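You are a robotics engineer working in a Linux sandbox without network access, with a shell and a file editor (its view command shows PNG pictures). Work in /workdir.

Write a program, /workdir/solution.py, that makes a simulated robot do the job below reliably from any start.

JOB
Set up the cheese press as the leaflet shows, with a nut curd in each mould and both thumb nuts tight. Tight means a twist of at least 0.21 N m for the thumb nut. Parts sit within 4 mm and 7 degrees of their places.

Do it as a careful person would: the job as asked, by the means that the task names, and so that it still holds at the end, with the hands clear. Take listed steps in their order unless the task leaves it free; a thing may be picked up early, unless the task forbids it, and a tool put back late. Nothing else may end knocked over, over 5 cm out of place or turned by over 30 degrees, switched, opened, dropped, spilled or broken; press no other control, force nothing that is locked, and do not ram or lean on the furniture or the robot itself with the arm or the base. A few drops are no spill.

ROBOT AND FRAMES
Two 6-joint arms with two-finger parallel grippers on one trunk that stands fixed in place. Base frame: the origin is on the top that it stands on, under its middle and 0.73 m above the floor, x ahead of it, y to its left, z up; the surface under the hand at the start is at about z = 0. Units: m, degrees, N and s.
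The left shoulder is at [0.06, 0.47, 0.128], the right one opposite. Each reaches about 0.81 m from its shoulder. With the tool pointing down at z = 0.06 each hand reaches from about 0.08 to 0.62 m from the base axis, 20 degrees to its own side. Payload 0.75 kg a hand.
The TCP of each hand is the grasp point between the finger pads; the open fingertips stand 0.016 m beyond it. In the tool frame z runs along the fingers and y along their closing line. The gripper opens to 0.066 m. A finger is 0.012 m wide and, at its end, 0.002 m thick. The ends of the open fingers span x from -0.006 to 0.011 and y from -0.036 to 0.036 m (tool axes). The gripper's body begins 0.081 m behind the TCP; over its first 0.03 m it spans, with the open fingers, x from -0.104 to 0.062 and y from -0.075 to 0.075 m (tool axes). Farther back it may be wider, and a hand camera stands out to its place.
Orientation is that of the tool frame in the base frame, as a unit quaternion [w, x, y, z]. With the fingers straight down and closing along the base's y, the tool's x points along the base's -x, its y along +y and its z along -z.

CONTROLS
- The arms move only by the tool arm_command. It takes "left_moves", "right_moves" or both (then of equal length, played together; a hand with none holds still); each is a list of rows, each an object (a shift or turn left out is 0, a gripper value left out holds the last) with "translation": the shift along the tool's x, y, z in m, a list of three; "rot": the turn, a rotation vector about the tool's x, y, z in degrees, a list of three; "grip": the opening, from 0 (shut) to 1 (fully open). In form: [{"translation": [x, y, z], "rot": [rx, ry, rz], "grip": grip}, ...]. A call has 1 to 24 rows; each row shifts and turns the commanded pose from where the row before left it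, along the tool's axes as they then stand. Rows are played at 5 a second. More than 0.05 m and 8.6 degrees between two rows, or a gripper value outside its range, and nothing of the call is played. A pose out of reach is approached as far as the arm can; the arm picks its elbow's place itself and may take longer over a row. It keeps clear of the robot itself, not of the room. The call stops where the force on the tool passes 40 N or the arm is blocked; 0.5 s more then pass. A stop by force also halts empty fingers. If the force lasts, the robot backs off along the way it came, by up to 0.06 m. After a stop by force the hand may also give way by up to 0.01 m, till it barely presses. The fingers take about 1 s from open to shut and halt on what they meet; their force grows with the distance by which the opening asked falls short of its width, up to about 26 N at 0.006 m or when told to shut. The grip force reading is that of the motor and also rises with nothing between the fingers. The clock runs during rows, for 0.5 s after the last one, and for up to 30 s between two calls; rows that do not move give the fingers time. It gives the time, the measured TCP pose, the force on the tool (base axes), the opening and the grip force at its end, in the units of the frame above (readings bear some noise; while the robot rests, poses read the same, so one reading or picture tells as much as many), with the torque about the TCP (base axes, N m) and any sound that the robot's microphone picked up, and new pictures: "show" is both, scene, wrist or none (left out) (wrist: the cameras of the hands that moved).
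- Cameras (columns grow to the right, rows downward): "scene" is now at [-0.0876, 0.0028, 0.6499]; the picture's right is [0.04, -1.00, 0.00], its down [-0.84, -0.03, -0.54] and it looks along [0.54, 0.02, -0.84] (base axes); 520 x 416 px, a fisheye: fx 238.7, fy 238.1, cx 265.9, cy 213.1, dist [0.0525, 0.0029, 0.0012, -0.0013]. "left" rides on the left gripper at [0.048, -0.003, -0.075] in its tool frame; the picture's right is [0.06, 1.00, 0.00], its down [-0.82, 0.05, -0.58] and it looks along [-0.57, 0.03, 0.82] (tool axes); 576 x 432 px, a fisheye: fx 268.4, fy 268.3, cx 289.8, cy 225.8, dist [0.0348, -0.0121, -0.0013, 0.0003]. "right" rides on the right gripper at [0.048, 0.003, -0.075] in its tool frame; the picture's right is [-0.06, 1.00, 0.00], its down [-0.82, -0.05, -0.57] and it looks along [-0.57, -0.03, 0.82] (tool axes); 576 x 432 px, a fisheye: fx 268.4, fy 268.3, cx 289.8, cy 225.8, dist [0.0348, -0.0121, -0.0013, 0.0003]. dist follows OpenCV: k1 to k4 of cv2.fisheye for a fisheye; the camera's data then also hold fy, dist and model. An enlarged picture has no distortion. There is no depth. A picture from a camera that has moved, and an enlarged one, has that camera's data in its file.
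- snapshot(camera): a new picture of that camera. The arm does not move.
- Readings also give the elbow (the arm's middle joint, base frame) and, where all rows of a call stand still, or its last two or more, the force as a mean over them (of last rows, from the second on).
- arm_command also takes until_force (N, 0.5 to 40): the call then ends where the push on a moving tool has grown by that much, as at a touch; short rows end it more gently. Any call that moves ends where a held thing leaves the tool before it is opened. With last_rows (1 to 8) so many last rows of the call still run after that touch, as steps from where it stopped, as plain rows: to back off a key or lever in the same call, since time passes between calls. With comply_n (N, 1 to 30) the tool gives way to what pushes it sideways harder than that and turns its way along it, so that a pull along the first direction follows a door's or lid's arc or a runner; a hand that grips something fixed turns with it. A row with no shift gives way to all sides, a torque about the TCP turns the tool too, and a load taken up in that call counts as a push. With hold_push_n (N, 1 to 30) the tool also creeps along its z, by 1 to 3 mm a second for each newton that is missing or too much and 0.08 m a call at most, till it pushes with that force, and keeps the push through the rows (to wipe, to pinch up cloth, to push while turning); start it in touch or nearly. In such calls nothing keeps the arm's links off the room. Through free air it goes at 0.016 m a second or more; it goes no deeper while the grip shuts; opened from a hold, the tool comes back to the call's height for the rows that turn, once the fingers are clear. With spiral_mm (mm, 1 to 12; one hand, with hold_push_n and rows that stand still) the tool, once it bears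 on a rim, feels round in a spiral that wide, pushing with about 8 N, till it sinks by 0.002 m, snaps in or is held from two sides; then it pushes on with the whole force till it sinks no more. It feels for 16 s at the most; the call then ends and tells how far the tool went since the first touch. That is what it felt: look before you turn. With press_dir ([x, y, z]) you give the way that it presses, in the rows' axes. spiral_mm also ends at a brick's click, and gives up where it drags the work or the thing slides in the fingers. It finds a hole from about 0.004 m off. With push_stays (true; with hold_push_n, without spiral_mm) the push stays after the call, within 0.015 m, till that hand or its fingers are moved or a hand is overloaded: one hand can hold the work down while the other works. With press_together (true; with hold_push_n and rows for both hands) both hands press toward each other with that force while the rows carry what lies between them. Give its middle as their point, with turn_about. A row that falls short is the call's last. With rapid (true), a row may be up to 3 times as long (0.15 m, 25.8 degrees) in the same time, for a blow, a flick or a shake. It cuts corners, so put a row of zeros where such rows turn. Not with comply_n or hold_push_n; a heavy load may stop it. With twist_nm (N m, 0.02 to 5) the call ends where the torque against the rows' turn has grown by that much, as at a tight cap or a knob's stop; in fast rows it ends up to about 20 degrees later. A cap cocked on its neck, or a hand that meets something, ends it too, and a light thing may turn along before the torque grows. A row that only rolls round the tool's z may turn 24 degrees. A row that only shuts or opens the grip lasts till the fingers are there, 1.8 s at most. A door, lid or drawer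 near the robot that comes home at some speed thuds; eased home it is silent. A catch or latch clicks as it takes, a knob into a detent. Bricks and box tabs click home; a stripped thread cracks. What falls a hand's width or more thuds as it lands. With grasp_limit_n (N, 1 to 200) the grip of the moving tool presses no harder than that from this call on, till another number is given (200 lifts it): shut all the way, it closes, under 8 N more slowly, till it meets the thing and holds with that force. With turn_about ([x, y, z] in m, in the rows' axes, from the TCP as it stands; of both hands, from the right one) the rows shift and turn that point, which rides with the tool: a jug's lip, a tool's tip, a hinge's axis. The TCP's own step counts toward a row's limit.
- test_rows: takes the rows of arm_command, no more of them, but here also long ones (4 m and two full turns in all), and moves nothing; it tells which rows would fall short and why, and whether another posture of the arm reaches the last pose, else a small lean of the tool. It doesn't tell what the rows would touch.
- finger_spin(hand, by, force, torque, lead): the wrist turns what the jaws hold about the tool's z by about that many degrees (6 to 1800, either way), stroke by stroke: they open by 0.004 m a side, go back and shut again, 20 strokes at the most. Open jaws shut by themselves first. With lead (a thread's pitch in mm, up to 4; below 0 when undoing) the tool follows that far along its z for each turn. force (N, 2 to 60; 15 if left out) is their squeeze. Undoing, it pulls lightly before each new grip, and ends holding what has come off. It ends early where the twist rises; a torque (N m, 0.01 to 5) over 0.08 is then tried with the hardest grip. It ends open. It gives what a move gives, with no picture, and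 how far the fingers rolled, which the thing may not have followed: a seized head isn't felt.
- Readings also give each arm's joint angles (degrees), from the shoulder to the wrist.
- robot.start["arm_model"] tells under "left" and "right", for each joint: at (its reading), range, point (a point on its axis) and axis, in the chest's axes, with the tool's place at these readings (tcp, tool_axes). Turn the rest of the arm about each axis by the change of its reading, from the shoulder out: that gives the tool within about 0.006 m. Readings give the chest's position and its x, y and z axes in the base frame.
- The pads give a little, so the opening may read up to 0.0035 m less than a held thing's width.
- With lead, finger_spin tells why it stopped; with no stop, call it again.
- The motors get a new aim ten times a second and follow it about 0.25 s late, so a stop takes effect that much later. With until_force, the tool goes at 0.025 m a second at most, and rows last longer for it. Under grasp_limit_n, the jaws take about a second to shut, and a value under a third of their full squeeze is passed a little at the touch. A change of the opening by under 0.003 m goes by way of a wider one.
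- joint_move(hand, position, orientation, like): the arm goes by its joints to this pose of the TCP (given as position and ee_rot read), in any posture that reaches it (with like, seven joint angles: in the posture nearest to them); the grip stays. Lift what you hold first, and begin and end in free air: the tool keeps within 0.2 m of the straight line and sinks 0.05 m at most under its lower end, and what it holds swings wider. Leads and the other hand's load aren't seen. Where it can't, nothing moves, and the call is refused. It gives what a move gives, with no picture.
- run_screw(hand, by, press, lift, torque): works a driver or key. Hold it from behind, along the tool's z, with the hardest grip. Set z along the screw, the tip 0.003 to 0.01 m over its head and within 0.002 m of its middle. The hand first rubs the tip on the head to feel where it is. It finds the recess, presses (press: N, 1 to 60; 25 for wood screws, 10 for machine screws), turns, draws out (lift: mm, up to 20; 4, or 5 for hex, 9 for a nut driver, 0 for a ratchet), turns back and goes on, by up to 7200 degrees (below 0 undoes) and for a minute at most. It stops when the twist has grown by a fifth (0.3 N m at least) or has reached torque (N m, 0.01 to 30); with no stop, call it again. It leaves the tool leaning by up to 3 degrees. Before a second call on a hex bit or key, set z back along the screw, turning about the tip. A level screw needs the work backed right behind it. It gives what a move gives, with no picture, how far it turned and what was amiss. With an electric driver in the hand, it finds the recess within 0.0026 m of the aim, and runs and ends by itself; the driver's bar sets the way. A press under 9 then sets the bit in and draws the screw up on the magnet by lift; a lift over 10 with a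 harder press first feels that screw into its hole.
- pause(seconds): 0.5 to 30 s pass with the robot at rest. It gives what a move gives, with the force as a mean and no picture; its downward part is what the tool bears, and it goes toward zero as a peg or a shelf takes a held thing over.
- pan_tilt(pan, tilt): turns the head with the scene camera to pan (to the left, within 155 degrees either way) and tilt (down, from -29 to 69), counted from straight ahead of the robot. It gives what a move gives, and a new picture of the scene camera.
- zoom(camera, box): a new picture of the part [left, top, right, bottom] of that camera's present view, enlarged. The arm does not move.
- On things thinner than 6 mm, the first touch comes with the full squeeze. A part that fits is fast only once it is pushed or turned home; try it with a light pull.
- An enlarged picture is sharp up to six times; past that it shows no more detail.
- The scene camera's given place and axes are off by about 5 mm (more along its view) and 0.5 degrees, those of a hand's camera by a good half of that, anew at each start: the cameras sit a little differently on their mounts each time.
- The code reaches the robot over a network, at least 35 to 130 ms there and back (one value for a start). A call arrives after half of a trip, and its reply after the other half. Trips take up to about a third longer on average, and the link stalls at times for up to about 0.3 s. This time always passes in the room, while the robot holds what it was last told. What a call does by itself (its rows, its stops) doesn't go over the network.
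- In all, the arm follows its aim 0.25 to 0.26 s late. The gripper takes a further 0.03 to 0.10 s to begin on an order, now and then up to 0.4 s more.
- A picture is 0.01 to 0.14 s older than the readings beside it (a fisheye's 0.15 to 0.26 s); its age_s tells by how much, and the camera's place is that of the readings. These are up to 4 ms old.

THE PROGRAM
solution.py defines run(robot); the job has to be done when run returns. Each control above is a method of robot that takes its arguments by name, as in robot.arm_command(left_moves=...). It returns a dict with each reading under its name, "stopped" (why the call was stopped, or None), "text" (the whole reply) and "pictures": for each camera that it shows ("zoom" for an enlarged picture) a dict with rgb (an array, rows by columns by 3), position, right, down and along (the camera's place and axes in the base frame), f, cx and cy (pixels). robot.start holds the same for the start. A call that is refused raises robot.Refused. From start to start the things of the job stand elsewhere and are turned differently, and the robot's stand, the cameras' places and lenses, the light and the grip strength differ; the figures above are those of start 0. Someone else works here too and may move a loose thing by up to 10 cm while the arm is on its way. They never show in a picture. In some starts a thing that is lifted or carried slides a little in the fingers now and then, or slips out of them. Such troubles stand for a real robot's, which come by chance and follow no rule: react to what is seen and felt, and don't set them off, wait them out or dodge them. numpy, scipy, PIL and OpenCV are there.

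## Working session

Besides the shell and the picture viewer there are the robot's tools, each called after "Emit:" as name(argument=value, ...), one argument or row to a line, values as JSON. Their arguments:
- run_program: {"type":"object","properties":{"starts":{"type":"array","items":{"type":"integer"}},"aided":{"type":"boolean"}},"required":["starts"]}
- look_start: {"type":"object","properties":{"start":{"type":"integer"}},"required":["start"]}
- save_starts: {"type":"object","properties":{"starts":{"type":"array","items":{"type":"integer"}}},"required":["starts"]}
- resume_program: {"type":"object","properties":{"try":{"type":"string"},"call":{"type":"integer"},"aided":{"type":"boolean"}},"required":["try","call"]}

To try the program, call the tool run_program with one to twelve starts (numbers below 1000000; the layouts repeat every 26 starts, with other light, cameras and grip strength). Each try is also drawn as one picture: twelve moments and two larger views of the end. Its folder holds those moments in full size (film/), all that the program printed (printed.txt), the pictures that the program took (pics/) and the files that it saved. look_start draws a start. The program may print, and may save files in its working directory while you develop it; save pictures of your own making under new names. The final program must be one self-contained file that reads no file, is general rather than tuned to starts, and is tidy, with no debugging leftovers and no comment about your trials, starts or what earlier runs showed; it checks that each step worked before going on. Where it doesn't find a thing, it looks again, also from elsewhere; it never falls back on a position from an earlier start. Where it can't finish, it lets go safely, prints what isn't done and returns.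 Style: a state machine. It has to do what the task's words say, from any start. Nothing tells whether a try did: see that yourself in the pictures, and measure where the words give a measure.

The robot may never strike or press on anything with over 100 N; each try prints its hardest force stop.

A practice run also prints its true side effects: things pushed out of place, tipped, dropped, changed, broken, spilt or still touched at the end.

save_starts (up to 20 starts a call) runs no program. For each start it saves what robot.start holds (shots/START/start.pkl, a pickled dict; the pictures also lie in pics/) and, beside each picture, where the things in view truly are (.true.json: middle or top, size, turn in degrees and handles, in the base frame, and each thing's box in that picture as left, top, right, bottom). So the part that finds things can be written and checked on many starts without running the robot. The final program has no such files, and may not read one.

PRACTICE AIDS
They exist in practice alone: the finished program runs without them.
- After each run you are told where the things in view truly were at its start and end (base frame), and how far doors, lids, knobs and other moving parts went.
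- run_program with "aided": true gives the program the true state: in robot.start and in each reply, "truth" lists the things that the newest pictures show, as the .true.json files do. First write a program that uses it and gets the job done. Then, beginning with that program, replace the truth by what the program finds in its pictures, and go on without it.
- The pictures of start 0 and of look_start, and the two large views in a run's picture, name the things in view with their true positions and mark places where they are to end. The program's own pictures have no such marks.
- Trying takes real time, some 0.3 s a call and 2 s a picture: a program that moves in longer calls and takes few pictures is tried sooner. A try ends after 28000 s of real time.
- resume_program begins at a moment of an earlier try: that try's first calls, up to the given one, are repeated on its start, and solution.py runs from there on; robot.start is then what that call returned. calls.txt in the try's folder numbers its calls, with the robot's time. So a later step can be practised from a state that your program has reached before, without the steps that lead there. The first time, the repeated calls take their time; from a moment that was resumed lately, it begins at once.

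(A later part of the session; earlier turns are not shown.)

```bash
cd /workdir && cat src/4_table.py src/5_arm.py
```

```text
# ---------------------------------------------------------------- the map of the table

Sighting = namedtuple("Sighting", "score thing")
LIKELY, CERTAIN = 1.0, 1.35  # scores of a sighting: up to 1 for its edges and up to 1 for its colour


def best_of(sightings, count=1):
    return sorted(itertools.starmap(Sighting, sightings), key=lambda sighting: -sighting.score)[:count]


class Table:
    """What is known of the room: board, press base, leaflet, the loose parts and the seated ones."""

    def __init__(self, robot, arms):
        self.robot = robot
        pedestals = [tube.skin() + arm.shoulder * [1, 1, 0] for arm in arms for tube in (Tube(65, 0, 170), Tube(100, 0, 15))]
        self.body = np.vstack([Tube(60, 0, 400).skin(), *pedestals])
        self.board = self.base = self.leaflet = self.overview = None
        self.loose, self.seated = [], {}
        self.doubtful = set()  # the steps whose parts may or may not be in their seats

    @property
    def open_steps(self):
        return [step for step in STEPS if step not in self.seated]

    def next_up(self):
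        """The open steps of the kind that comes next, and the loose parts of that kind."""
        kinds = [kind for kind, _ in self.open_steps[:1]]
        return [step for step in self.open_steps if step[0] in kinds], [part for part in self.loose if part.kind in kinds]

    def skipped(self):
        """The open steps that would have to go under a part that is seated."""
        return [step for step in self.open_steps if any(
            STEPS.index(later) > STEPS.index(step) and later[1] * step[1] >= 0 for later in self.seated)]

    def foreseen(self, kind):
        """The table as it will be when the parts of a kind have their turn."""
        later, earlier = copy.copy(self), list(PARTS)[:list(PARTS).index(kind)]
        later.seated = {step: Thing(step[0], self.seat(step)) for step in STEPS if step[0] in earlier} | self.seated
        later.loose = [part for part in self.loose if part.kind not in earlier]
        return later

    @property
    def press(self):
        return [self.base, *self.seated.values()]

    @property
    def things(self):
        return [self.board, *self.press, *self.loose]

    def beyond(self, thing, points):
        """How far points lie outside the outline of the board or the base; below zero inside it."""
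        gaps = np.abs(moved(inverse(thing.pose), points)[..., :2]) - thing.shapes[0].half[:2]
        return norm(np.maximum(gaps, 0)) + np.minimum(gaps.max(-1), 0)

    def ground(self, points, margin=0.0):
        height = BOARD_TOP * (self.beyond(self.board, points) < margin)
        plate = points[..., 2] - moved(inverse(self.base.pose), points)[..., 2] + PLATE * MM
        return np.where(self.beyond(self.base, points) < margin, plate, height)

    def obstacles(self, without=()):
        skins = [thing.skin() for thing in [*self.press, *self.loose] if thing not in without]
        return np.vstack([self.body, self.leaflet.skin(), *skins])

    def guides(self, step):
        return [thing for key, thing in self.seated.items() if key == (PARTS[step[0]].guide, step[1])]

    def seat(self, step):
        """The pose at which a part belongs; what goes over a disc or into a mould follows that."""
        kind, end = step
        place = np.array([end * PARTS[kind].x, 0, PARTS[kind].seat]) * MM
        for guide in self.guides(step):
            place[:2] = moved(inverse(self.base.pose), guide.foot)[:2]
        return self.base.pose @ frame(place=place)

    # Finding things

    def survey(self):
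        """Maps everything anew with the scene camera."""
        wide = View(self.robot.pan_tilt(pan=0, tilt=57)["pictures"]["scene"], "scene")
        if self.overview:
            wide.pose = self.overview.pose @ inverse(self.overview.given) @ wide.given
        self.read(wide, [wide.zoom(self.robot, wide.project(X * x) + (column, 0))
                         for x in (0.17, 0.4) for column in (-120, -40, 40, 120)])

    def read(self, wide, closeups):
        if not self.overview:
            self.board = self.find_board(Chart(wide, closeups))
            fit = Fit(closeups, [self.board], leeway([6, 6, 9], 0.6), wide.eye, starts=60, spacing=10)
            if fit.support < 0.3:
                raise Setback("the prep board is not to be seen")
            fit.move_cameras([wide, *closeups])
        self.overview, chart = wide, Chart(wide, closeups)
        self.board = self.refined(chart, self.board, sliding(2, 0.3)).thing
        self.find_base(chart)
        self.find_leaflet(chart)
        self.check_seats(chart)
        for thing in [*self.press, self.leaflet]:
            chart.explain(thing)
        for kind in ("bar", "disc", "curd", "follower", "mould", "spring", "nut"):
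            self.find_loose(chart, kind)

    def look_for(self, kind, chart):
        """Adds what a further picture shows of a missing part."""
        if self.doubtful:
            self.check_seats(chart)
        for thing in [*self.press, *self.loose, self.leaflet]:
            chart.explain(thing)
        self.find_loose(chart, kind)

    def refined(self, chart, thing, spread, starts=12):
        others = [other for other in self.things if other and other.kind != thing.kind]
        fit = Fit(chart.views, [thing], spread, thing.middle if thing.kind in PARTS else thing.foot, others, starts)
        return Sighting(fit.support, thing.at(fit.motion @ thing.pose))

    @staticmethod
    def find_board(chart):
        patches, count = ndimage.label(ndimage.binary_opening(coloured_like("board", chart.numbers), iterations=2))
        if not count:
            raise Setback("the prep board is not to be seen")
        sizes = np.bincount(patches[patches > 0])
        middle, sides, yaw = cv2.minAreaRect(np.float32(chart.POINTS[sizes[patches] > sizes.max() / 20][:, :2]))
        return Thing("board", frame(turn(Z * (yaw + 90 * (sides[0] < sides[1]))), (*middle, 0)))

    def find_leaflet(self, chart):
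        guesses = [frame(turn(Z * yaw) @ turn(X * 54.7), self.board.foot + 0.21 * X) @ frame(place=0.163 * Y) for yaw in range(-94, -85, 2)]
        (_, self.leaflet), = best_of(chart.matches(Thing("leaflet", pose), 0.12)[0] for pose in guesses)

    def find_base(self, chart):
        """Follows the base with all that is on it, or finds it anew."""
        score, base = self.refined(chart, self.base, sliding(1.5, 0.7)) if self.base else (0, None)
        if score < 0.45:
            place = self.board.foot + BOARD_TOP * Z
            plates = [Thing("base", frame(turn(Z * yaw), place), SHAPES["base"][:1]) for yaw in range(0, 180, 4)]
            guesses = [Thing("base", plate.pose) for _, plate in best_of((chart.matches(p, 0.4)[0] for p in plates), 3)]
            (score, base), = best_of(self.refined(chart, guess, sliding(3, 2), 40) for guess in guesses)
            if self.beyond(self.board, base.skin()).max() > 10 * MM:
                base = self.dipped(chart, base)
            if score < 0.3:
                raise Setback("the press base is not to be seen")
        self.base = self.base or base
        ends = frame(turn(Z * 180 * (base.pose[:3, 0] @ self.base.pose[:3, 0] < 0)))
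        motion = base.pose @ ends @ inverse(self.base.pose)
        for thing in self.press:
            thing.pose = motion @ thing.pose

    def dipped(self, chart, base):
        """Fits a base that juts over an edge of the board: it may dip toward that edge, about its far side."""
        points = moved(inverse(self.board.pose), base.skin())
        out = max((X, Y, -X, -Y), key=lambda side: (points @ side).max() - abs(side @ self.board.shapes[0].half))
        out = self.board.pose[:3, :3] @ out
        hinge = base.foot + out * (((base.skin() - base.foot) @ out).min() + 20 * MM)
        fit = Fit(chart.views, [base], leeway([2, 2, 0.1], [0.05, 1, 0.6], turn(Z * heading(out))), hinge, starts=60)
        return base.at(fit.motion @ base.pose) if angle_between(Z, fit.motion[:3, 2]) > 0.4 else base

    def check_seats(self, chart):
        """Follows the seated parts within their play, and looks whether they are really there."""
        for step in [step for step in STEPS if step in self.seated or step in self.doubtful]:
            part, spread = Thing(step[0], self.seat(step)), sliding(0.7, 0.1)
            known = self.seated.pop(step, part)
            if part.kind == "nut":
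                part, spread = known, leeway([0.2, 0.2, 1], 0.1)
            fit = Fit(chart.views, [part], spread, part.middle, self.things, starts=12)
            part = part.at(fit.motion @ part.pose)
            coloured = colour_match(chart.views, chart.green, part, self.things) > 0.4
            if coloured and fit.support > (0.3 if part.kind == "curd" else 0.45):
                self.doubtful.discard(step)
            elif fit.count > 60 and fit.support < 0.3:
                self.doubtful.add(step)
            if step not in self.doubtful:
                self.seated[step] = part if fit.support > 0.5 else known

    def find_loose(self, chart, kind):
        """Finds the parts of a kind that are not seated. One that is hidden now is taken to be where it was seen."""
        count = sum(step[0] == kind for step in self.open_steps)
        known = [part for part in self.loose if part.kind == kind]
        self.loose = [part for part in self.loose if part.kind != kind]
        found = [Sighting(LIKELY, part) if chart.hides(part) else self.rated(chart, part, 0.7) for part in known]
        if sum(score > CERTAIN for score, _ in found) < count:
            samples = [part.at(shifted(part.pose, self.board.foot + BOARD_TOP * Z)) for part in upright(kind, 4)]
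            hints = best_of((match for sample in samples for match in chart.matches(sample, 0.7, 4)), 4)
            found += [self.identify(chart, hint) for score, hint in hints if score > 0.15]
        for score, part in best_of(found, len(found)):
            if score >= LIKELY and count and all(norm(part.middle - other.middle) > 15 * MM for other in self.loose):
                self.loose.append(part)
                chart.explain(part)
                count -= 1

    def rated(self, chart, guess, doubt):
        """A part fitted near a guess, with how well its edges and its colour agree with the pictures."""
        support, part = self.refined(chart, guess, resting_leeway(guess, doubt))
        if part.kind == "spring":
            support += 3 * coil_match(chart.views, part, self.things) - 0.7
        return Sighting(support + chart.matches(part, 0)[0][0] - 0.1 * (part.axis[2] < 0.99), part)

    def identify(self, chart, hint):
        """How a part rests near the place of a hint: standing, leaning on an edge, or lying."""
        best = Sighting(0.0, hint)
        _, hint = chart.matches(hint, 0.025)[0]
        for postures in (self.standing, self.lying):
            if best.score < CERTAIN:
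                guesses = best_of((chart.matches(thing, 0.012)[0] for thing in postures(hint)), 3)
                best, = best_of([best, *(self.rated(chart, guess, 1.5) for _, guess in guesses)])
        return best

    def standing(self, hint):
        """The ways in which a part stands on its underside about there: on the lowest plane over the ground."""
        shape, flat = hint.shapes[0], frame(hint.pose[:3, :3], hint.foot * [1, 1, 0])
        if isinstance(shape, Tube):
            sole = (ring(24) * np.linspace(0.05, 0.95, 10)[:, None, None] * shape.radius).reshape(-1, 3)
        else:
            sole = np.mgrid[-1:1:60j, -1:1:10j, 0:1].reshape(3, -1).T * shape.half @ flat[:3, :3].T
        planes = []
        for nudge in np.vstack([0 * X, ring(4) * 6 * MM]):
            foot = flat[:3, 3] + nudge
            ground = self.ground(foot + sole)
            plane = Z * ground[0] if np.ptp(ground) < MM else linprog(Z, -(sole + Z), -ground, bounds=(None, None)).x
            if all(norm((plane - other) * [0.03, 0.03, 1]) > 2 * MM for other in planes):
                planes.append(plane)
                rotation = swing(Z, Z - plane * [1, 1, 0]) @ flat[:3, :3]
                if isinstance(shape, Tube):
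                    rotation = turn(Z * heading(-plane)) @ turn(Y * angle_between(Z, rotation[:, 2]))
                yield hint.at(frame(rotation, foot + plane * Z))

    def lying(self, hint):
        """The ways in which a part lies on its side about there."""
        place = np.r_[hint.middle[:2], self.ground(hint.middle)]
        return [part.at(shifted(part.pose, place)) for part in toppled(hint.kind, 15)]


def upright(kind, yaw_step):
    """A part standing over the origin, in each of its turns that differ."""
    return [Thing(kind, frame(turn(Z * yaw))) for yaw in range(0, 180, yaw_step if kind == "bar" else 180)]


def toppled(kind, yaw_step):
    """A round part lying on its side over the origin, in each of its turns that differ."""
    tilt, yaws = {"follower": (115, 360), "bar": (0, 0)}.get(kind, (90, 180))
    parts = [Thing(kind, frame(turn(Z * yaw) @ turn(Y * tilt))) for yaw in range(0, yaws, yaw_step)]
    return [part.at(shifted(part.pose, -np.r_[part.middle[:2], part.skin()[:, 2].min()])) for part in parts]


def resting_leeway(part, shift):
    """How far a resting part may be off its supposed pose, given a doubt in mm about its place."""
    if part.axis[2] > 0.9995:
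        return leeway([shift, shift, 0.2], [0.1, 0.1, shift])
    if abs(part.axis[2]) < 0.5:
        return leeway([shift, shift, 0.3], [0.5, 0.5, shift * (1 if part.kind == "bar" else 4)])
    return leeway([shift, shift, 0.5], shift * 1.5)


# ---------------------------------------------------------------- the arms

UPPER_ARM, FOREARM, HAND, CRANK = 0.3059, 0.3, 0.1997, 11.24
WIDEST = 66 * MM
DOWN = np.diag([-1.0, 1.0, -1.0])
JOINT_LIMITS = np.array([(-150, -65, 21, -85, 20, -165), (150, 67, 157, 85, 121, 165)])


class Arm:
    """One arm: its kinematics, the errors of its readings, its moves and its camera.

    `read` is the tool's pose as the motors tell it, `tool` where it truly is on the map, `aim` the
    commanded joint angles, and `held` the part between the fingers, with its pose in the tool frame.
    """

    def __init__(self, robot, side):
        self.robot, self.side = robot, side
        self.shoulder = np.add(robot.start["arm_model"][side]["point"][1], robot.start["chest position"])
        self.errors, self.variance = np.zeros(24), np.eye(24)
        self.held = self.mount = self.green = None
        self.mishaps = []  # the poses aimed at when something went wrong
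        self.take_in(robot.start)
        self.aim = self.goal = self.seen_at = self.joints

    def take_in(self, reply):
        w, x, y, z = reply[self.side + "_ee_rot"]
        self.read = frame(Rotation.from_quat([x, y, z, w]).as_matrix(), reply[self.side + "_position"])
        self.joints = self.joints_of(self.read)
        self.opening, self.push = reply[self.side + "_width"], reply[self.side + "_wrist_force"][2]
        self.reply = reply

    # Kinematics

    def joints_of(self, pose):
        wrist = moved(pose, -HAND * Z) - self.shoulder
        bend = np.arccos(np.clip((wrist @ wrist - UPPER_ARM ** 2 - FOREARM ** 2) / (2 * UPPER_ARM * FOREARM), -1, 1))
        lift = np.arctan2(norm(wrist[:2]), wrist[2]) - np.arctan2(FOREARM * np.sin(bend), UPPER_ARM + FOREARM * np.cos(bend))
        waist, lift, bend = heading(wrist), np.degrees(lift), np.degrees(bend)
        rest = (turn(Z * waist) @ turn(Y * (lift + bend))).T @ pose[:3, :3]
        return np.array([waist, lift - CRANK, bend + CRANK, heading(rest[:, 2]), angle_between(Z, rest[:, 2]),
                         heading(rest[2] * [-1, 1, 1])])

    def links(self, joints):
        """The tool's pose, and each joint's axis and a point on it."""
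        waist = turn(Z * joints[0])
        forearm = waist @ turn(Y * (joints[1] + joints[2]))
        hand = forearm @ turn(Z * joints[3]) @ turn(Y * joints[4])
        elbow = self.shoulder + UPPER_ARM * waist @ turn(Y * (joints[1] + CRANK)) @ Z
        wrist = elbow + FOREARM * forearm @ Z
        return (frame(hand @ turn(Z * joints[5]), wrist + HAND * hand @ Z),
                np.array([Z, waist @ Y, waist @ Y, forearm @ Z, hand @ Y, hand @ Z]),
                np.array([self.shoulder, self.shoulder, elbow, wrist, wrist, wrist]))

    def pose_of(self, joints):
        return self.links(joints)[0]

    def spare(self, pose):
        """How far the joints stay from their limits at a true pose; below zero it is out of reach."""
        joints = self.joints_of(self.read_for(pose))
        return min((joints - JOINT_LIMITS[0]).min(), (JOINT_LIMITS[1] - joints).min())

    def unease(self, pose):
        """The cost of a pose with a stretched elbow, which steers badly, a twisted wrist, or a mishap to its name."""
        joints = self.joints_of(self.read_for(pose))
        changes = [inverse(pose) @ mishap for mishap in self.mishaps]
        mishaps = sum(norm(change[:3, 3]) < 25 * MM and norm(turn_vector(change)) < 28 for change in changes)
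        return (max(0, 50 - joints[2]) / 5) ** 2 + (joints[5] / 150) ** 2 + 4 * mishaps

    # The errors of the readings: an offset of each joint, of the tool and of the map, and a rest
    # that holds near the posture of the last picture. A Kalman filter learns them.

    def nearness(self, joints):
        return np.exp(-(norm((joints - self.seen_at) * [1, 1, 1, 1, 1, 0.4]) / 40) ** 2)

    def effects(self, read):
        joints = self.joints_of(read)
        _, axes, points = self.links(joints)
        by_joints = np.hstack([np.radians(np.cross(axes, read[:3, 3] - points)), axes]).T
        return np.hstack([by_joints * [0.8, 0.6, 0.8, 2.5, 2, 2.5], leeway(0.7, 0.3, read), leeway([6, 6, 2], 0.35),
                          leeway(0.8, 0.25) * self.nearness(joints)])

    def true_of(self, read):
        error = self.effects(read) @ self.errors
        return frame(turn(error[3:]) @ read[:3, :3], read[:3, 3] + error[:3])

    def read_for(self, pose):
        read = pose
        for _ in range(3):
            error = self.effects(read) @ self.errors
            read = frame(turn(-error[3:]) @ pose[:3, :3], pose[:3, 3] - error[:3])
        return read

    @property
    def tool(self):
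        return self.true_of(self.read)

    @property
    def load(self):
        """The held part where it is on the map, in a list that is empty if there is none."""
        return [self.held.at(self.tool @ self.held.pose)] if self.held else []

    # The camera

    def picture(self):
        view = View(self.robot.snapshot(camera=self.side)["pictures"][self.side], self.side)
        if self.mount is None:
            fingers = Thing("fingers", self.read, [finger_edges(self.opening)])
            fit = Fit([view], [fingers], leeway(3, 0.1), view.eye)
            if fit.support < 0.6:
                raise Setback(f"the {self.side} camera does not show its fingers clearly")
            self.mount, self.green = inverse(fit.motion @ self.read) @ view.pose, Chart(view).green
        view.pose = self.tool @ self.mount
        mask_fingers(view, self.tool, self.opening)
        return view

    def look(self, things):
        """Takes a picture and learns from the known things in it where the hand truly is."""
        view = self.picture()
        fading = np.r_[np.ones(18), np.full(6, 0.9 * self.nearness(self.joints))]
        self.errors, self.seen_at = self.errors * fading, self.joints
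        self.variance = self.variance * np.outer(fading, fading) + np.diag(1 - fading ** 2)
        effects = self.effects(self.read)
        expected = effects @ self.variance @ effects.T
        view.pose, place = self.tool @ self.mount, self.tool[:3, 3]
        fit = Fit([view], things, 1.5 * np.linalg.cholesky(expected), place, self.load, starts=60, spacing=7)
        view.support = fit.support
        if fit.support > 0.35:
            change = np.r_[moved(fit.motion, place) - place, turn_vector(fit.motion)]
            gain = self.variance @ effects.T @ np.linalg.inv(expected + 9 * fit.variance)
            self.errors = self.errors - gain @ change
            self.variance = self.variance - gain @ effects @ self.variance
            view.pose = self.tool @ self.mount
        return view

    # Moves. `goal` holds the joint angles last asked for. Coming down, the arm rests near its aim;
    # on the way up, friction holds the shoulder and the elbow back, so their aim has to lead.

    def lead(self, joints):
        return np.array([0, -0.6 - 3.2 * norm((self.pose_of(joints)[:3, 3] - self.shoulder)[:2]), -0.6, 0, 0, 0])

    def command(self, rows, **options):
        self.take_in(self.robot.arm_command(**{self.side + "_moves": rows}, **options))
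        stop = self.reply["stopped"] or "out of reach" * ("out of reach" in self.reply["text"])
        if stop:
            self.aim = self.goal = self.joints
        if stop and "torque grew" not in stop:
            raise Setback(f"the {self.side} arm {stop}")

    def play(self, aims):
        rows = []
        for aim in aims:
            change = inverse(self.pose_of(self.aim)) @ self.pose_of(aim)
            count = 1 + int(max(norm(change[:3, 3]) / 0.048, norm(turn_vector(change)) / 8.4))
            shift, spin = change[:3, 3] / count, turn_vector(change) / count
            rows += [{"translation": (turn(-spin * i) @ shift).tolist(), "rot": spin.tolist()} for i in range(count)]
            self.aim = aim
        rows.append({})
        for first in range(0, len(rows), 24):
            self.command(rows[first:first + 24])

    def line(self, poses, pace):
        path = []
        for end in map(self.read_for, poses):
            start = self.pose_of(self.goal)
            shift, spin = end[:3, 3] - start[:3, 3], turn_vector(end @ inverse(start))
            count = 1 + int(max(norm(shift), norm(spin) * 3.2 * MM) / pace)
            path += [self.joints_of(frame(turn(spin * share) @ start[:3, :3], start[:3, 3] + shift * share))
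                     for share in np.arange(1, count + 1) / count]
            self.goal = path[-1]
        return path

    def go(self, up=(), down=(), pace=25 * MM):
        """Moves in straight lines, first up and across through some true poses, then down through others."""
        rising, sinking = self.line(up, pace), np.reshape(self.line(down, pace / 2), (-1, 6))
        sinking[::-1, 1] = np.minimum.accumulate(sinking[::-1, 1])  # a shoulder that overshoots would not come back
        rising += list(sinking[:1]) if rising else []
        self.play([*(joints + self.lead(joints) for joints in rising), *sinking])

    def accept(self, share=1.0):
        """After a descent in free air: lets the next move make up for a share of what this one missed."""
        self.aim = self.goal = self.goal + share * (self.joints - self.goal)

    def creep(self, pose):
        self.go(down=[pose], pace=8 * MM)
        self.accept(0.55)

    def stir(self, radius):
        """Leads the fingertips once round a small circle by the wrist alone, whose joints hardly stick."""
        pose, wrist = self.pose_of(self.aim), self.links(self.aim)[2][-1]
        tilts = np.degrees(radius / HAND) * (ring(10) + 0.7 * np.outer(np.tile(ring(5)[:, 1], 2), Z))
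        self.play([self.joints_of(about(turn(tilt), wrist) @ pose) for tilt in (*tilts, tilts[0], 0 * Z)])

    def poise(self, sink=0.0):
        """Aims so that the hand neither sinks nor rises by itself while its wrist rolls."""
        self.goal = self.joints_of(shifted(self.pose_of(self.goal), -sink * Z))
        self.play([self.goal + self.lead(self.goal) / 2])

    def grip(self, opening, **options):
        self.command([{"grip": float(np.clip(opening / WIDEST, 0, 1))}, {}], **options)

    def roll(self, angle, opening=None, **options):
        """Rolls the wrist, after setting the fingers if an opening is given. Returns the twist then felt."""
        count = 1 + int(abs(angle) / 23.9)
        rows = [] if opening is None else [{"grip": opening / WIDEST}]
        self.aim, self.goal = (joints + angle * np.eye(6)[5] for joints in (self.aim, self.goal))
        self.command(rows + [{"rot": [0, 0, float(angle / count)]}] * count + [{}], **options)
        return self.reply[self.side + "_torque"][2]
```

```bash
cd /workdir && cat src/6_plan.py
```

```text
# ---------------------------------------------------------------- planning

PAD = np.array([3, 0, 13]) * MM  # where the fingertips bear, in the tool frame
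TIP_CORNERS = np.array([(-3, 0, 16), (10, 0, 16)]) * MM
HOVER = 45 * MM
STAGING_COST, LAST_RESORT = 5, 200
Stance = namedtuple("Stance", "cost tool")
Plan = namedtuple("Plan", "cost arm part hold step spot")
Perch = namedtuple("Perch", "stroke arm tool step")
NO_STANCE, NO_PLAN = Stance(np.inf, None), Plan(np.inf, *[None] * 5)


def cheapest(options, default):
    return min([default, *options], key=lambda option: option.cost)


def gape(kind):
    """The opening with which the fingers come to a part or leave it."""
    return min(WIDEST, (PARTS[kind].width + (9 if kind == "bar" else 16)) * MM)


def holds(kind):
    """The ways to hold a part, as their cost and its pose in the tool frame, the best first."""
    pitches = (0, 15, 30) if kind == "bar" else (0, 15, 30, 45, 58, 90)
    offsets = (0, 25, 50, 75) if kind == "bar" else (0,)
    ways = []
    for pitch, offset in {(a * p, b * o) for p in pitches for o in offsets for a in (-1, 1) for b in (-1, 1)}:
        tool = frame(DOWN @ turn(Y * pitch), np.array([offset, 0, PARTS[kind].grip]) * MM) @ frame(place=-PAD)
        tool = shifted(tool, Z * max(0, 2.2 * MM - moved(tool, TIP_CORNERS)[:, 2].min()))
        ways.append((abs(pitch) / 8 + (pitch / 12) ** 2 + (offset / 25) ** 2, inverse(tool)))
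    return sorted(ways, key=lambda way: way[0])


def slide_room(held):
    """How far a held part can slide down before it leaves the fingers."""
    return max(TIP_CORNERS[0, 2] - (held.foot + held.axis * held.height)[2], 5 * MM)


def clearance(tool, boxes, points):
    points = moved(inverse(tool), points[norm(points - moved(tool, -0.08 * Z)) < 0.24])[:, None]
    return norm(np.maximum(0, np.maximum(boxes[:, 0] - points, points - boxes[:, 1]))).min(initial=1)


def upward(tool):
    """The direction nearest to straight up in which the fingers slide along a part."""
    return unit(Z - tool[2, 1] * tool[:3, 1])


def within_reach(arm, tool):
    """The pose, leaned outward or inward about its place as far as it takes to reach it."""
    across = np.cross(unit((tool[:3, 3] - arm.shoulder) * [1, 1, 0]), Z)
    for lean in sorted(range(-39, 60, 3), key=abs):
        leaned = about(turn(across * lean), tool[:3, 3]) @ tool
        if arm.spare(leaned) >= 0:
            return leaned
    raise Setback(f"the way is out of the {arm.side} arm's reach")


def stance(table, arm, part, hold, rise, without=()):
    """The best pose of the tool on a part, from which it can go up by `rise` without turning."""
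    obstacles, boxes = table.obstacles(without), gripper_boxes(gape(part.kind))
    corners = np.array([(x, y, high[2]) for low, high in boxes for x in np.linspace(low[0], high[0], 6) for y in (low[1], high[1])])
    best = NO_STANCE
    ways_up = [part] if part.kind == "follower" else [part, part.flipped()]
    for way_up, yaw in itertools.product(ways_up, range(0, 360, 180 if part.kind == "bar" else 10)):
        tool = way_up.pose @ frame(turn(Z * yaw)) @ inverse(hold)
        if tool[2, 2] > -0.45 or abs(tool[2, 1]) > 0.5:
            continue
        way = [shifted(tool, upward(tool) * height) for height in np.linspace(0, rise, 4)]
        spare = min(arm.spare(way[0]), arm.spare(way[-1]))
        low = moved(tool, corners)
        floor = (low[:, 2] - table.ground(low, 2 * MM)).min() / MM
        if spare < -3 or floor < -1.5:
            continue
        near = obstacles[obstacles[:, 2] > low[:, 2].min() + MM]
        gap = min(clearance(pose, boxes, near) for pose in way) / MM
        if gap > 0.3:
            outlook = tool[:3, 0] @ (table.board.foot - tool[:3, 3])
            cost = ((max(0, 12 - gap) / 2.2) ** 2 + (max(0, 8 - spare) / 5) ** 2 + 4 * abs(tool[2, 1]) + 2 * outlook
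                    + arm.unease(tool) + LAST_RESORT * (spare < 0 or floor < 0.8 or gap < 2))
            best = cheapest([Stance(cost, tool)], best)
    return best


def seating(table, arm, step, hold):
    """The stance in which a held part is let go on the press."""
    kind, end = step
    level = PARTS[kind].seat
    if kind == "curd":
        level = PARTS[kind].entry + 6 - moved(inverse(hold), TIP_CORNERS)[:, 2].min() / MM
    part = Thing(kind, table.seat(step) @ frame(place=(level - PARTS[kind].seat) * MM * Z))
    below = [thing for (_, other), thing in table.seated.items() if end * other >= 0]
    return stance(table, arm, part, hold, (PARTS[kind].entry + 14 - level) * MM, below)


def picking(table, arm, part, hold, gone=None):
    return stance(table, arm, part, hold, HOVER, [part, gone])


def direct_plan(table, arms, parts, steps, gone=None, limit=np.inf):
    """A plan to take one of the parts straight to its seat."""
    best = NO_PLAN
    for (cost, hold), arm in itertools.product(holds(parts[0].kind), arms):
        if cost - 1 > min(best.cost, limit):
            break
        pick, part = min(((picking(table, arm, p, hold, gone).cost, p) for p in parts), key=lambda pair: pair[0])
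        if cost + pick - 0.5 < best.cost:
            place, step = min((seating(table, arm, s, hold).cost, s) for s in steps)
            best = cheapest([Plan(cost + pick + place, arm, part, hold, step, None)], best)
    return best


def free_spots(table, samples, arms, gone=None):
    """Flat, free places for a part, turned like one of the samples, that the arms can get to; the handiest first."""
    others = cKDTree(table.obstacles([gone])[:, :2])
    grid = np.mgrid[0.12:0.48:0.015, -0.33:0.331:0.015, 0:1].reshape(3, -1).T + table.board.foot * Y
    reach = np.max([norm((grid - arm.shoulder)[:, :2]) for arm in arms], axis=0)
    spots = []
    for sample in samples:
        points = grid[:, None] + np.unique((sample.skin() * [1, 1, 0]).round(4), axis=0)
        edge = table.beyond(table.board, points)
        on_board, on_table = edge.max(1) < -2 * MM, edge.min(1) > 12 * MM
        gap = others.query(points[..., :2], distance_upper_bound=0.1)[0].min(1)
        cost = 40 * np.maximum(np.abs(reach - 0.4) - 0.08, 0) + np.interp(gap, [0, 0.045, 0.1], [4, 0.4, 0]) + on_table
        cost -= np.abs(unit((grid - arms[0].shoulder) * [1, 1, 0]) @ sample.axis)
        spots += [(cost[i], sample.at(shifted(sample.pose, grid[i] + Z * BOARD_TOP * on_board[i])))
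                  for i in np.flatnonzero((on_board | on_table) & (gap > 12 * MM) & (edge.max(1) < 0.1))]
    chosen = []
    for _, spot in sorted(spots, key=lambda option: option[0]):
        if len(chosen) < 6 and all(norm(spot.middle - other.middle) > 0.025 for other in chosen):
            chosen.append(spot)
    return chosen


def staged_plan(table, arms, parts, posture):
    """A plan to set one of the parts down on a free spot, from where an arm can take it to the press."""
    best, later = NO_PLAN, table.foreseen(parts[0].kind)
    steps, _ = later.next_up()
    takers = [arm for arm in arms if any(seating(later, arm, step, holds(step[0])[0][1]).cost < 6 for step in steps)]
    for part, arm in itertools.product(parts, arms):
        picks = ((cost + picking(table, arm, part, hold).cost, hold) for cost, hold in holds(part.kind))
        picks = list(itertools.islice((pick for pick in picks if pick[0] < best.cost), 2))
        for spot in free_spots(table, posture(part.kind, 15), [arm] if arm in takers else arms, part) if picks else []:
            for cost, hold in picks:
                cost += picking(table, arm, spot, hold, part).cost
                if cost + 1 < best.cost:
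                    cost += direct_plan(later, arms, [spot], steps, part, best.cost - cost).cost
                    best = cheapest([Plan(cost, arm, part, hold, None, spot)], best)
    return best._replace(cost=best.cost + STAGING_COST)


def clearing_plan(table, arms):
    """A plan to move a part away from the press early, if the stack would later hem it in."""
    for part in [part for part in table.loose if table.beyond(table.base, part.skin()).min() < 50 * MM]:
        now, later = (min(cost + picking(room, arm, part, hold).cost for cost, hold in holds(part.kind)[:5] for arm in arms)
                      for room in (table, table.foreseen(part.kind)))
        if later > now + 12:
            plan = staged_plan(table, arms, [part], upright)
            if plan.cost < min(later + STAGING_COST, LAST_RESORT):
                return plan
    return NO_PLAN


def fitting_plan(table, arms):
    """The best plan for the part that comes next: straight to its seat, or by way of a free spot."""
    steps, parts = table.next_up()
    plan = direct_plan(table, arms, parts, steps)
    for posture, limit in ((upright, STAGING_COST + 1), (toppled, LAST_RESORT - 1)):
        if plan.cost > limit:
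            plan = cheapest([staged_plan(table, arms, parts, posture)], plan)
    return plan


def perch_plan(table, arms, step):
    """The arm that can turn a nut in the longest strokes, and its pose at the start of a stroke."""
    nut, boxes = table.seated[step], gripper_boxes(gape("nut"))
    obstacles = table.obstacles([thing for (_, end), thing in table.seated.items() if end * step[1] >= 0])
    best = Perch(0, None, None, step)
    for arm in arms:
        place = nut.foot + 5 * MM * nut.axis
        square = frame(swing(Z, nut.axis) @ turn(Z * heading(place - arm.shoulder)) @ DOWN, place)
        with contextlib.suppress(Setback):
            middle = within_reach(arm, square)
            lean = angle_between(middle[:3, 2], square[:3, 2])
            rolls = np.arange(-140, 141, 10)
            tools = [middle @ frame(turn(Z * roll)) for roll in rolls]
            free = [clearance(tool, boxes[-4:], obstacles) > 10 * MM and clearance(tool, boxes, obstacles) > 3 * MM
                    and lean * abs(np.sin(np.radians(roll))) < 4.5 for roll, tool in zip(rolls, tools)]
            for span, in ndimage.find_objects(ndimage.label(free)[0]):
                stroke = np.ptp(rolls[span]) - norm(place - arm.shoulder)
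                best = max(best, Perch(stroke, arm, tools[span.start], step), key=lambda perch: perch.stroke)
    if not best.arm:
        raise Setback("neither hand has the reach and the room to turn the nut")
    return best


def route(table, arm, end):
    """Poses from the tool's present one to `end`: up, across just clear of everything, and down."""
    first, last = arm.joints, arm.joints_of(arm.read_for(end))
    count = 2 + int(np.abs((last - first) / [3.5, 3.5, 5, 6, 6, 7.5]).max())
    poses = [arm.true_of(arm.pose_of(joints)) for joints in np.linspace(first, last, count)]
    boxes, obstacles = gripper_boxes(arm.opening), table.obstacles()
    if arm.held:
        boxes = np.vstack([boxes, [(arm.held.skin().min(0), arm.held.skin().max(0) + slide_room(arm.held) * Z)]])
    heights = np.array([pose[2, 3] for pose in poses])
    for index, pose in list(enumerate(poses))[1:-1]:
        while clearance(shifted(pose, (heights[index] - pose[2, 3]) * Z), boxes, obstacles) < 18 * MM and heights[index] < 0.3:
            heights[index] += 10 * MM
    heights = ndimage.maximum_filter1d(heights, 3)
    heights = np.minimum(np.maximum.accumulate(heights), np.maximum.accumulate(heights[::-1])[::-1])
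    poses = [poses[0], *(shifted(pose, (height - pose[2, 3]) * Z) for pose, height in zip(poses, heights)), end]
    way = []
    for start, stop in zip(poses, poses[1:]):
        count = 1 + int(abs(stop[2, 3] - start[2, 3]) / 0.024)
        way += [within_reach(arm, shifted(stop, (start - stop)[:3, 3] * left / count)) for left in range(count)[::-1]]
    return way[:-count], way[-count:]
```

```bash
cd /workdir && cat src/7_job.py
```

```text
# ---------------------------------------------------------------- the job

PITCH = 1.25 * MM
FREE_TURN = 1950  # how far a nut turns from the start of its thread while it stays clear of its spring
TIGHT = 0.28  # N m beyond the twist of a free nut, which leaves a margin for the noise of the reading
PATIENCE = 5  # setbacks at one step before the job is given up


class Job:
    """The state machine. Each state is a method that returns the next one; a Setback leads to `recover`.

    Each part:  survey > choose > (search) > prepare > reach > grasp > carry > align > lower > release > leave
    Each nut:   survey > choose > perch > run_down > tighten > leave
    """

    def __init__(self, robot):
        self.robot, self.arms = robot, [Arm(robot, side) for side in ("left", "right")]
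        self.table = Table(robot, self.arms)
        self.plan, self.setbacks, self.attempts = NO_PLAN, Counter(), 0
        self.goal = self.seat = None
        self.best_support = 0.0
        self.slack = {step: FREE_TURN for step in STEPS if step[0] == "nut"}  # of the nuts that are not yet tight

    @property
    def arm(self):
        return self.plan.arm

    @property
    def kind(self):
        return self.plan.part.kind

    @property
    def patience(self):
        return PATIENCE - max(self.setbacks.values(), default=0)

    def run(self):
        state = self.begin
        while state:
            try:
                state = state()
            except (Setback, self.robot.Refused) as setback:
                print(f"Setback in {state.__name__}: {setback}")
                self.setbacks[len(self.table.open_steps) + len(self.slack)] += 1
                state = self.let_go if self.patience < -2 else self.recover if self.table.leaflet else self.begin

    # States that look and decide

    def begin(self):
        for arm in self.arms:
            arm.go([frame(DOWN, arm.tool[:3, 3] * [1, 1, 0] + 0.27 * Z), self.rest_pose(arm)])
        self.table.survey()
        for arm in self.arms:
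            arm.look(self.table.things)
        return self.choose

    def survey(self):
        self.park()
        self.table.survey()
        return self.choose

    def choose(self):
        if self.arm and self.arm.held:
            return self.put_aside
        steps, parts = self.table.next_up()
        if self.patience <= 0 or not (steps or self.slack):
            return self.finish
        if not steps:
            return self.perch
        return self.search if len(parts) < len(steps) else self.prepare

    def search(self):
        """Looks for a missing part with the hands' cameras, from several places over the table."""
        table = self.table
        steps, parts = table.next_up()
        for arm in self.arms:
            for pose in self.lookouts(arm):
                if len(parts) < len(steps):
                    arm.go(*route(table, arm, pose))
                    table.look_for(steps[0][0], Chart(arm.look(table.things), green=arm.green))
                    steps, parts = table.next_up()
            self.park()
        if steps and not parts:
            raise Setback(f"no {steps[0][0]} is to be seen")
        return self.prepare if steps else self.choose

    def prepare(self):
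        for kind, _ in self.table.skipped():
            raise Setback(f"a {kind} is missing under other parts")
        for planner in (clearing_plan, fitting_plan):
            self.plan = planner(self.table, self.arms)
            if self.plan.arm:
                return self.reach
        raise Setback(f"there is no way to take a {self.table.open_steps[0][0]} to the press")

    # States that move a part

    def reach(self):
        part = self.plan.part
        self.goal = picking(self.table, self.arm, part, self.plan.hold).tool
        self.come_down_on(part)
        return self.grasp

    def grasp(self):
        arm, part = self.arm, self.plan.part
        arm.grip(0, grasp_limit_n=12 if self.kind == "curd" else 200)
        if not -5 < arm.opening / MM - PARTS[self.kind].width < 2:
            raise Setback(f"the fingers stand {arm.opening / MM:.0f} mm apart, which is not the {self.kind}'s width")
        arm.held = part.at(inverse(self.goal) @ part.pose)
        if arm.held.axis[2] > 0:
            arm.held = arm.held.flipped()
        arm.held.pose[:3, 3] += (inverse(arm.tool) @ self.goal)[:3, 3] * [1, 0, 1]
        self.table.loose.remove(part)
        self.table.doubtful |= {self.plan.step} - {None}
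        self.best_support = 0.0
        arm.go([shifted(self.goal, upward(self.goal) * 30 * MM)], pace=12 * MM)
        self.check_grip()
        self.find_load(arm.look(self.table.things), 2)
        return self.carry

    def carry(self):
        arm, step, spot = self.arm, self.plan.step, self.plan.spot
        cost, tool = seating(self.table, arm, step, arm.held.pose) if step else picking(self.table, arm, spot, arm.held.pose)
        if cost == np.inf:
            raise Setback(f"the {self.kind} sits badly in the fingers")
        self.goal = tool
        self.seat = self.table.seat(step) if step else frame(place=moved(self.goal, arm.held.foot))
        self.attempts = 0
        self.travel(self.at_height(self.entry + 15 * MM + slide_room(arm.held)))
        return self.align

    def align(self):
        """Creeps down to just over the entry, steering by the pictures; starts anew if it ends up off."""
        arm = self.arm
        play = PARTS[self.kind].play * MM if self.plan.step else 4 * MM
        for round_ in range(5):
            self.measure()
            for _ in range(16):
                left = self.height - self.entry
                if left < 3 * MM:
                    break
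                arm.creep(self.at_height(self.entry + np.clip(left - 3.5 * MM, 1.5 * MM, 0.8 * left)))
                self.check_grip()
            self.measure()
            if self.miss < (3 * MM if self.height < self.entry - 4 * MM else play * (1 + round_ / 3)):
                return self.lower
            self.back_off()
        raise Setback(f"the {self.kind} cannot be steered over its place")

    def lower(self):
        """Goes straight down till the part is in its seat. Where it meets something first, the wrist feels round."""
        arm, start, top = self.arm, self.arm.true_of(self.arm.pose_of(self.arm.goal)), self.height
        end = self.height_at(self.goal) if self.kind == "curd" and self.plan.step else 0.0
        depth, circles = 0.0, [4 * MM, 3 * MM, 2 * MM] if self.plan.step else []
        while self.height > end + 0.5 * MM:
            strain = max((depth - top + self.height) / (5.5 * MM), arm.push / 11)
            if strain > (0.6 if self.height < end + 2.5 * MM else 1.7):
                break
            if strain > 1 and circles:
                arm.stir(circles.pop() * (1 if self.height > self.entry - 4 * MM else 0.5))
            else:
                depth += np.clip(min(self.height - end, self.entry - self.height) / 2, 2 * MM, 6 * MM)
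                arm.go(down=[shifted(start, -depth * self.seat[:3, 2])], pace=8 * MM)
            self.check_grip()
        self.find_load(arm.look(self.table.things))
        if self.height < np.clip(self.entry - 5 * MM, end + 3 * MM, end + 8 * MM) and self.slant < 8:
            return self.release
        self.back_off()
        self.attempts += 1
        if self.attempts > 3:
            raise Setback(f"the {self.kind} does not go down into its place")
        return self.align

    def release(self):
        arm, table, step = self.arm, self.table, self.plan.step
        if step:
            table.seated[step] = arm.held.at(self.seat)
        else:
            table.loose.append(self.plan.spot)
        arm.held = None
        self.open_up(gape(self.kind))
        return self.leave

    # States that turn a nut. A nut that is tightened alone tips the bar, so both are run down first.

    def perch(self):
        self.plan = perch_plan(self.table, self.arms, max(self.slack, key=self.slack.get))
        self.goal, nut = self.plan.tool, self.table.seated[self.plan.step]
        self.come_down_on(nut)
        self.arm.accept()
        self.arm.poise()
        return self.run_down

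    def run_down(self):
        arm, step = self.arm, self.plan.step
        while self.slack[step]:
            start, angle = arm.aim[5], min(self.plan.stroke, self.slack[step])
            self.slack[step] -= angle
            arm.roll(angle, opening=0, grasp_limit_n=200, twist_nm=0.2)
            if arm.reply["stopped"]:
                self.slack[step] = 0
            self.end_stroke(start)
        return self.leave if any(self.slack.values()) else self.tighten

    def tighten(self):
        """Turns in ever smaller steps and reads the twist at rest, till three readings in a row say tight."""
        arm = self.arm
        free = np.mean([arm.roll(3) for _ in range(6)])
        arm.roll(-18)
        for _ in range(1 + int(FREE_TURN / self.plan.stroke)):
            start, twists = arm.aim[5], [0.0] * 3
            arm.grip(0, grasp_limit_n=200)
            while arm.aim[5] - start < self.plan.stroke - 5 and np.mean(twists[-3:]) < TIGHT:
                twists.append(arm.roll(np.interp(max(twists[-2:]) / TIGHT, [0.4, 0.8, 1.2], [18, 5, 1])) - free)
            self.end_stroke(start)
            if np.mean(twists[-3:]) >= TIGHT:
                del self.slack[self.plan.step]
                return self.leave
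        raise Setback("the nut does not get tight")

    def leave(self):
        self.withdraw(self.arm)
        return self.survey

    # States for when things go wrong, and the end

    def recover(self):
        """Backs away from a step that failed. A part that is still in the fingers stays there."""
        arm = self.arm
        if arm and not self.rests(arm):
            arm.mishaps.append(self.goal)
            self.take_stock(arm)
            if not arm.held:
                self.open_up(min(arm.opening + 12 * MM, WIDEST))
            self.withdraw(arm, 70 * MM if arm.held else 45 * MM)
            arm.go(down=[shifted(arm.true_of(arm.pose_of(arm.goal)), -3 * MM * Z)])
            arm.accept()
        return self.survey

    def put_aside(self):
        """Sets down a part that could not be fitted, so that it can be taken anew."""
        arm = self.arm
        for posture in (upright, toppled):
            for spot in free_spots(self.table, posture(self.kind, 15), [arm]):
                if picking(self.table, arm, spot, arm.held.pose).cost < np.inf:
                    self.plan = self.plan._replace(step=None, spot=spot)
                    return self.carry
        raise Setback(f"there is no place to set the {self.kind} down")

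    def let_go(self):
        """The last resort: lowers a held part where it is till it touches something, and leaves it there."""
        for arm in [arm for arm in self.arms if arm.held]:
            with contextlib.suppress(Setback, self.robot.Refused):
                start = arm.tool
                for depth in np.arange(0, start[2, 3], 5 * MM):
                    arm.go(down=[shifted(start, -depth * Z)])
                    if depth > 20 * MM and arm.tool[2, 3] > start[2, 3] - depth + 8 * MM:
                        break
            with contextlib.suppress(Setback, self.robot.Refused):
                arm.grip(arm.opening + 12 * MM)
                self.withdraw(arm)
        return self.finish

    def finish(self):
        undone = [f"{count} x {kind} to be put on the press" for kind, count in Counter(k for k, _ in self.table.open_steps).items()]
        undone += [f"{len(self.slack)} x nut to be tightened"] if self.slack else []
        undone += ["a nut is tight before it is down" for step, nut in self.table.seated.items() if step[0] == "nut"
                   and step not in self.slack and moved(inverse(self.table.seat(step)), nut.foot)[2] > -4 * MM]
        print("Not done: " + "; ".join(undone) if undone else "The press is set up and both thumb nuts are tight.")

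    # Their helpers

    @staticmethod
    def rest_pose(arm):
        """Beside the board, out of the scene camera's way, with the hand's camera on the press."""
        side = np.sign(arm.shoulder[1])
        return frame(turn(Z * -90 * side) @ DOWN @ turn(Y * -22), (0.31, 0.38 * side, 0.25))

    def rests(self, arm):
        return norm((arm.tool - self.rest_pose(arm))[:3, 3]) < 0.03

    def park(self):
        for arm in self.arms:
            if not self.rests(arm):
                arm.go(*route(self.table, arm, self.rest_pose(arm)))
            if not arm.held and arm.opening < WIDEST - 3 * MM:
                arm.grip(WIDEST)

    def lookouts(self, arm):
        side = np.sign(arm.shoulder[1])
        places = np.array([(0.42, 0.36, 0.2), (0.42, 0.17, 0.2), (0.28, 0.22, 0.2), (0.2, 0.25, 0.2)]) * [1, side, 1]
        return [within_reach(arm, frame(turn(Z * heading(place - arm.shoulder)) @ DOWN, place)) for place in places]

    def come_down_on(self, part):
        """Takes the open fingers to their goal round a part, looking at it before each step down."""
        arm, up = self.arm, upward(self.goal)
        arm.grip(gape(part.kind))
        clear = ((part.skin() - moved(self.goal, PAD)) @ up).max() + 9 * MM
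        self.travel(shifted(self.goal, up * max(HOVER, clear + 20 * MM)))
        wanted, lag = np.inf, 0.0
        for _ in range(14):
            self.find_part(part)
            off = (arm.tool - self.goal)[:3, 3]
            height, aside = off @ up, norm(off - up * (off @ up))
            lag = max(lag + 0.55 * (height - wanted), 0)
            strain = max(lag / (3 * MM), arm.push / 10)
            if aside < 3 * MM and height < (1.2 * MM if strain < 1 else min(0.35 * part.height, 6 * MM)):
                return
            if strain > 2.2:
                break
            if height > clear + 6 * MM:
                wanted = clear + 3 * MM
            elif aside > 2.5 * MM:
                wanted = max(height - MM, 0)
            else:
                wanted = max(0.3 * height - 1.5 * MM, 0)
            arm.creep(within_reach(arm, shifted(self.goal, up * wanted)))
        raise Setback(f"the fingers do not come down round the {part.kind}")

    def open_up(self, opening):
        """Opens the fingers. If they are caught, as within a mould's rim, they ease off and try again higher up."""
        arm = self.arm
        for _ in range(4):
            arm.grip(opening)
            if arm.opening > opening - 4 * MM:
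                return
            arm.grip(arm.opening - 3 * MM)
            self.withdraw(arm, 4 * MM)

    @staticmethod
    def withdraw(arm, rise=40 * MM):
        tool = arm.tool
        arm.go([within_reach(arm, shifted(tool, upward(tool) * height)) for height in (rise / 2, rise)], pace=10 * MM)

    def end_stroke(self, start):
        """Opens the fingers and rolls back to where the stroke began, as much lower as the nut has come down."""
        arm, nut = self.arm, self.table.seated[self.plan.step]
        if arm.opening < 20 * MM:
            raise Setback("the fingers have lost the nut")
        angle = arm.aim[5] - start
        nut.pose = shifted(nut.pose, -nut.axis * PITCH * angle / 360)
        arm.roll(-angle, opening=gape("nut") - 4 * MM)
        arm.poise(sink=PITCH * angle / 360)

    def travel(self, pose):
        up, down = route(self.table, self.arm, within_reach(self.arm, shifted(pose, 12 * MM * Z)))
        self.arm.go(up, [*down, within_reach(self.arm, pose)])
        self.arm.accept(0.7)

    def back_off(self):
        above = [within_reach(self.arm, self.at_height(self.entry + rise)) for rise in (22 * MM, 14 * MM)]
        self.arm.go(above[:1], above[1:], pace=8 * MM)
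        self.arm.accept(0.5)

    @property
    def entry(self):
        return (PARTS[self.kind].entry - PARTS[self.kind].seat) * MM if self.plan.step else 0.0

    def height_at(self, tool):
        return moved(inverse(self.seat) @ tool, self.arm.held.foot)[2]

    @property
    def height(self):
        """How far the held part is above its seat."""
        return self.height_at(self.arm.tool)

    @property
    def slant(self):
        return angle_between(self.arm.load[0].axis, self.seat[:3, 2]) if self.plan.step else 0.0

    def at_height(self, height):
        """The pose of the tool that has the held part square over its seat."""
        if not self.plan.step:
            return shifted(self.goal, Z * (height - self.height_at(self.goal)))
        yaw = heading((inverse(self.seat) @ self.goal @ self.arm.held.pose)[:3, 0])
        yaw = 180 * round(yaw / 180) if self.kind == "bar" else yaw
        return self.seat @ frame(turn(Z * yaw), Z * height) @ inverse(self.arm.held.pose)

    @property
    def miss(self):
        """How far the held part's hole or middle is from where it has to come down."""
        points = np.outer((-1, 1), X) * (ROD_X * MM if self.kind == "bar" else 0)
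        wanted = self.at_height(self.height) @ self.arm.held.pose
        return norm((moved(self.arm.load[0].pose, points) - moved(wanted, points))[:, :2]).max()

    @staticmethod
    def take_stock(arm):
        arm.command([{}] * 4)
        if arm.opening < 5 * MM:
            arm.held = None

    def check_grip(self):
        if self.arm.opening < 5 * MM:
            raise Setback(f"the {self.kind} has left the fingers")

    def find_part(self, part):
        """Corrects the place of the part that the hand is coming to, and the hand's goal with it."""
        table, view = self.table, self.arm.look(self.table.things)
        if part in table.loose:
            group, spread = [part], resting_leeway(part, 1.5)
        else:
            group, spread = table.press, sliding(0.7, 0.3)
        fit = Fit([view], group, spread, part.middle, table.things, starts=10)
        for thing in group:
            thing.pose = fit.motion @ thing.pose
        self.goal = fit.motion @ self.goal
        if fit.support < 0.3 or fit.support + colour_match([view], self.arm.green, part, table.things) < 0.8:
            raise Setback(f"the {part.kind} is no longer where it was")

    def find_load(self, view, doubt=1):
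        """Measures how the part sits in the fingers; looks more widely if it seems to have slid."""
        arm, pad, press = self.arm, moved(self.arm.tool, PAD), self.table.press
        fit = Fit([view], arm.load, doubt * leeway([0.7, 0.4, 0.4], [0.4, 1.2, 0.5], arm.tool), pad, press, 16)
        if fit.support < max(0.85 * self.best_support, 0.5):
            wide = Fit([view], arm.load, leeway([2.5, 0.5, 6], [1, 10, 1], arm.tool), pad, press, 200)
            fit = wide if wide.support > fit.support + 0.08 else fit
        if fit.support < 0.25:
            raise Setback(f"the {self.kind} is not seen in the fingers")
        self.best_support = max(self.best_support, fit.support)
        arm.held.pose = inverse(arm.tool) @ fit.motion @ arm.load[0].pose

    def measure(self):
        arm, table = self.arm, self.table
        view = arm.look(table.things)
        self.find_load(view)
        if self.plan.step and self.kind == "bar":
            self.measure_from_aside()
        elif self.plan.step:
            fit = Fit([view], table.press, leeway(0.6, 0.15), arm.load[0].foot, arm.load, starts=6)
            if fit.support < 0.3:
                raise Setback("the press is no longer where it was")
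            fit.move_cameras([view])
            for guide in table.guides(self.plan.step):
                guide.pose = Fit([view], [guide], sliding(0.5, 0.01), guide.foot, table.press + arm.load, 6).motion @ guide.pose
            self.seat = fit.motion @ table.seat(self.plan.step)

    def measure_from_aside(self):
        """The bar hides the press from its own hand, so the head and the other hand watch its ends."""
        arm, table = self.arm, self.table
        tips = moved(table.base.pose, np.array([(-ROD_X, 0, ROD_TOP - 25), (ROD_X, 0, ROD_TOP - 25)]) * MM)
        other, = (a for a in self.arms if a is not arm)
        closeups = []
        for wide in (table.overview, other.look(table.things)):
            views = [wide.zoom(self.robot, pixel) for pixel in wide.project(tips)]
            Fit(views, table.press, leeway(0.7, 0.1), tips.mean(0), arm.load, starts=10).move_cameras(views)
            closeups += views
        bar = arm.held.at(table.seat(self.plan.step) @ inverse(self.seat) @ arm.load[0].pose)
        fit = Fit(closeups, [bar], leeway(2, 0.8), bar.middle, [table.base], starts=30)
        self.seat = arm.load[0].pose @ inverse(fit.motion @ bar.pose) @ table.seat(self.plan.step)


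def run(robot):
    Job(robot).run()
```

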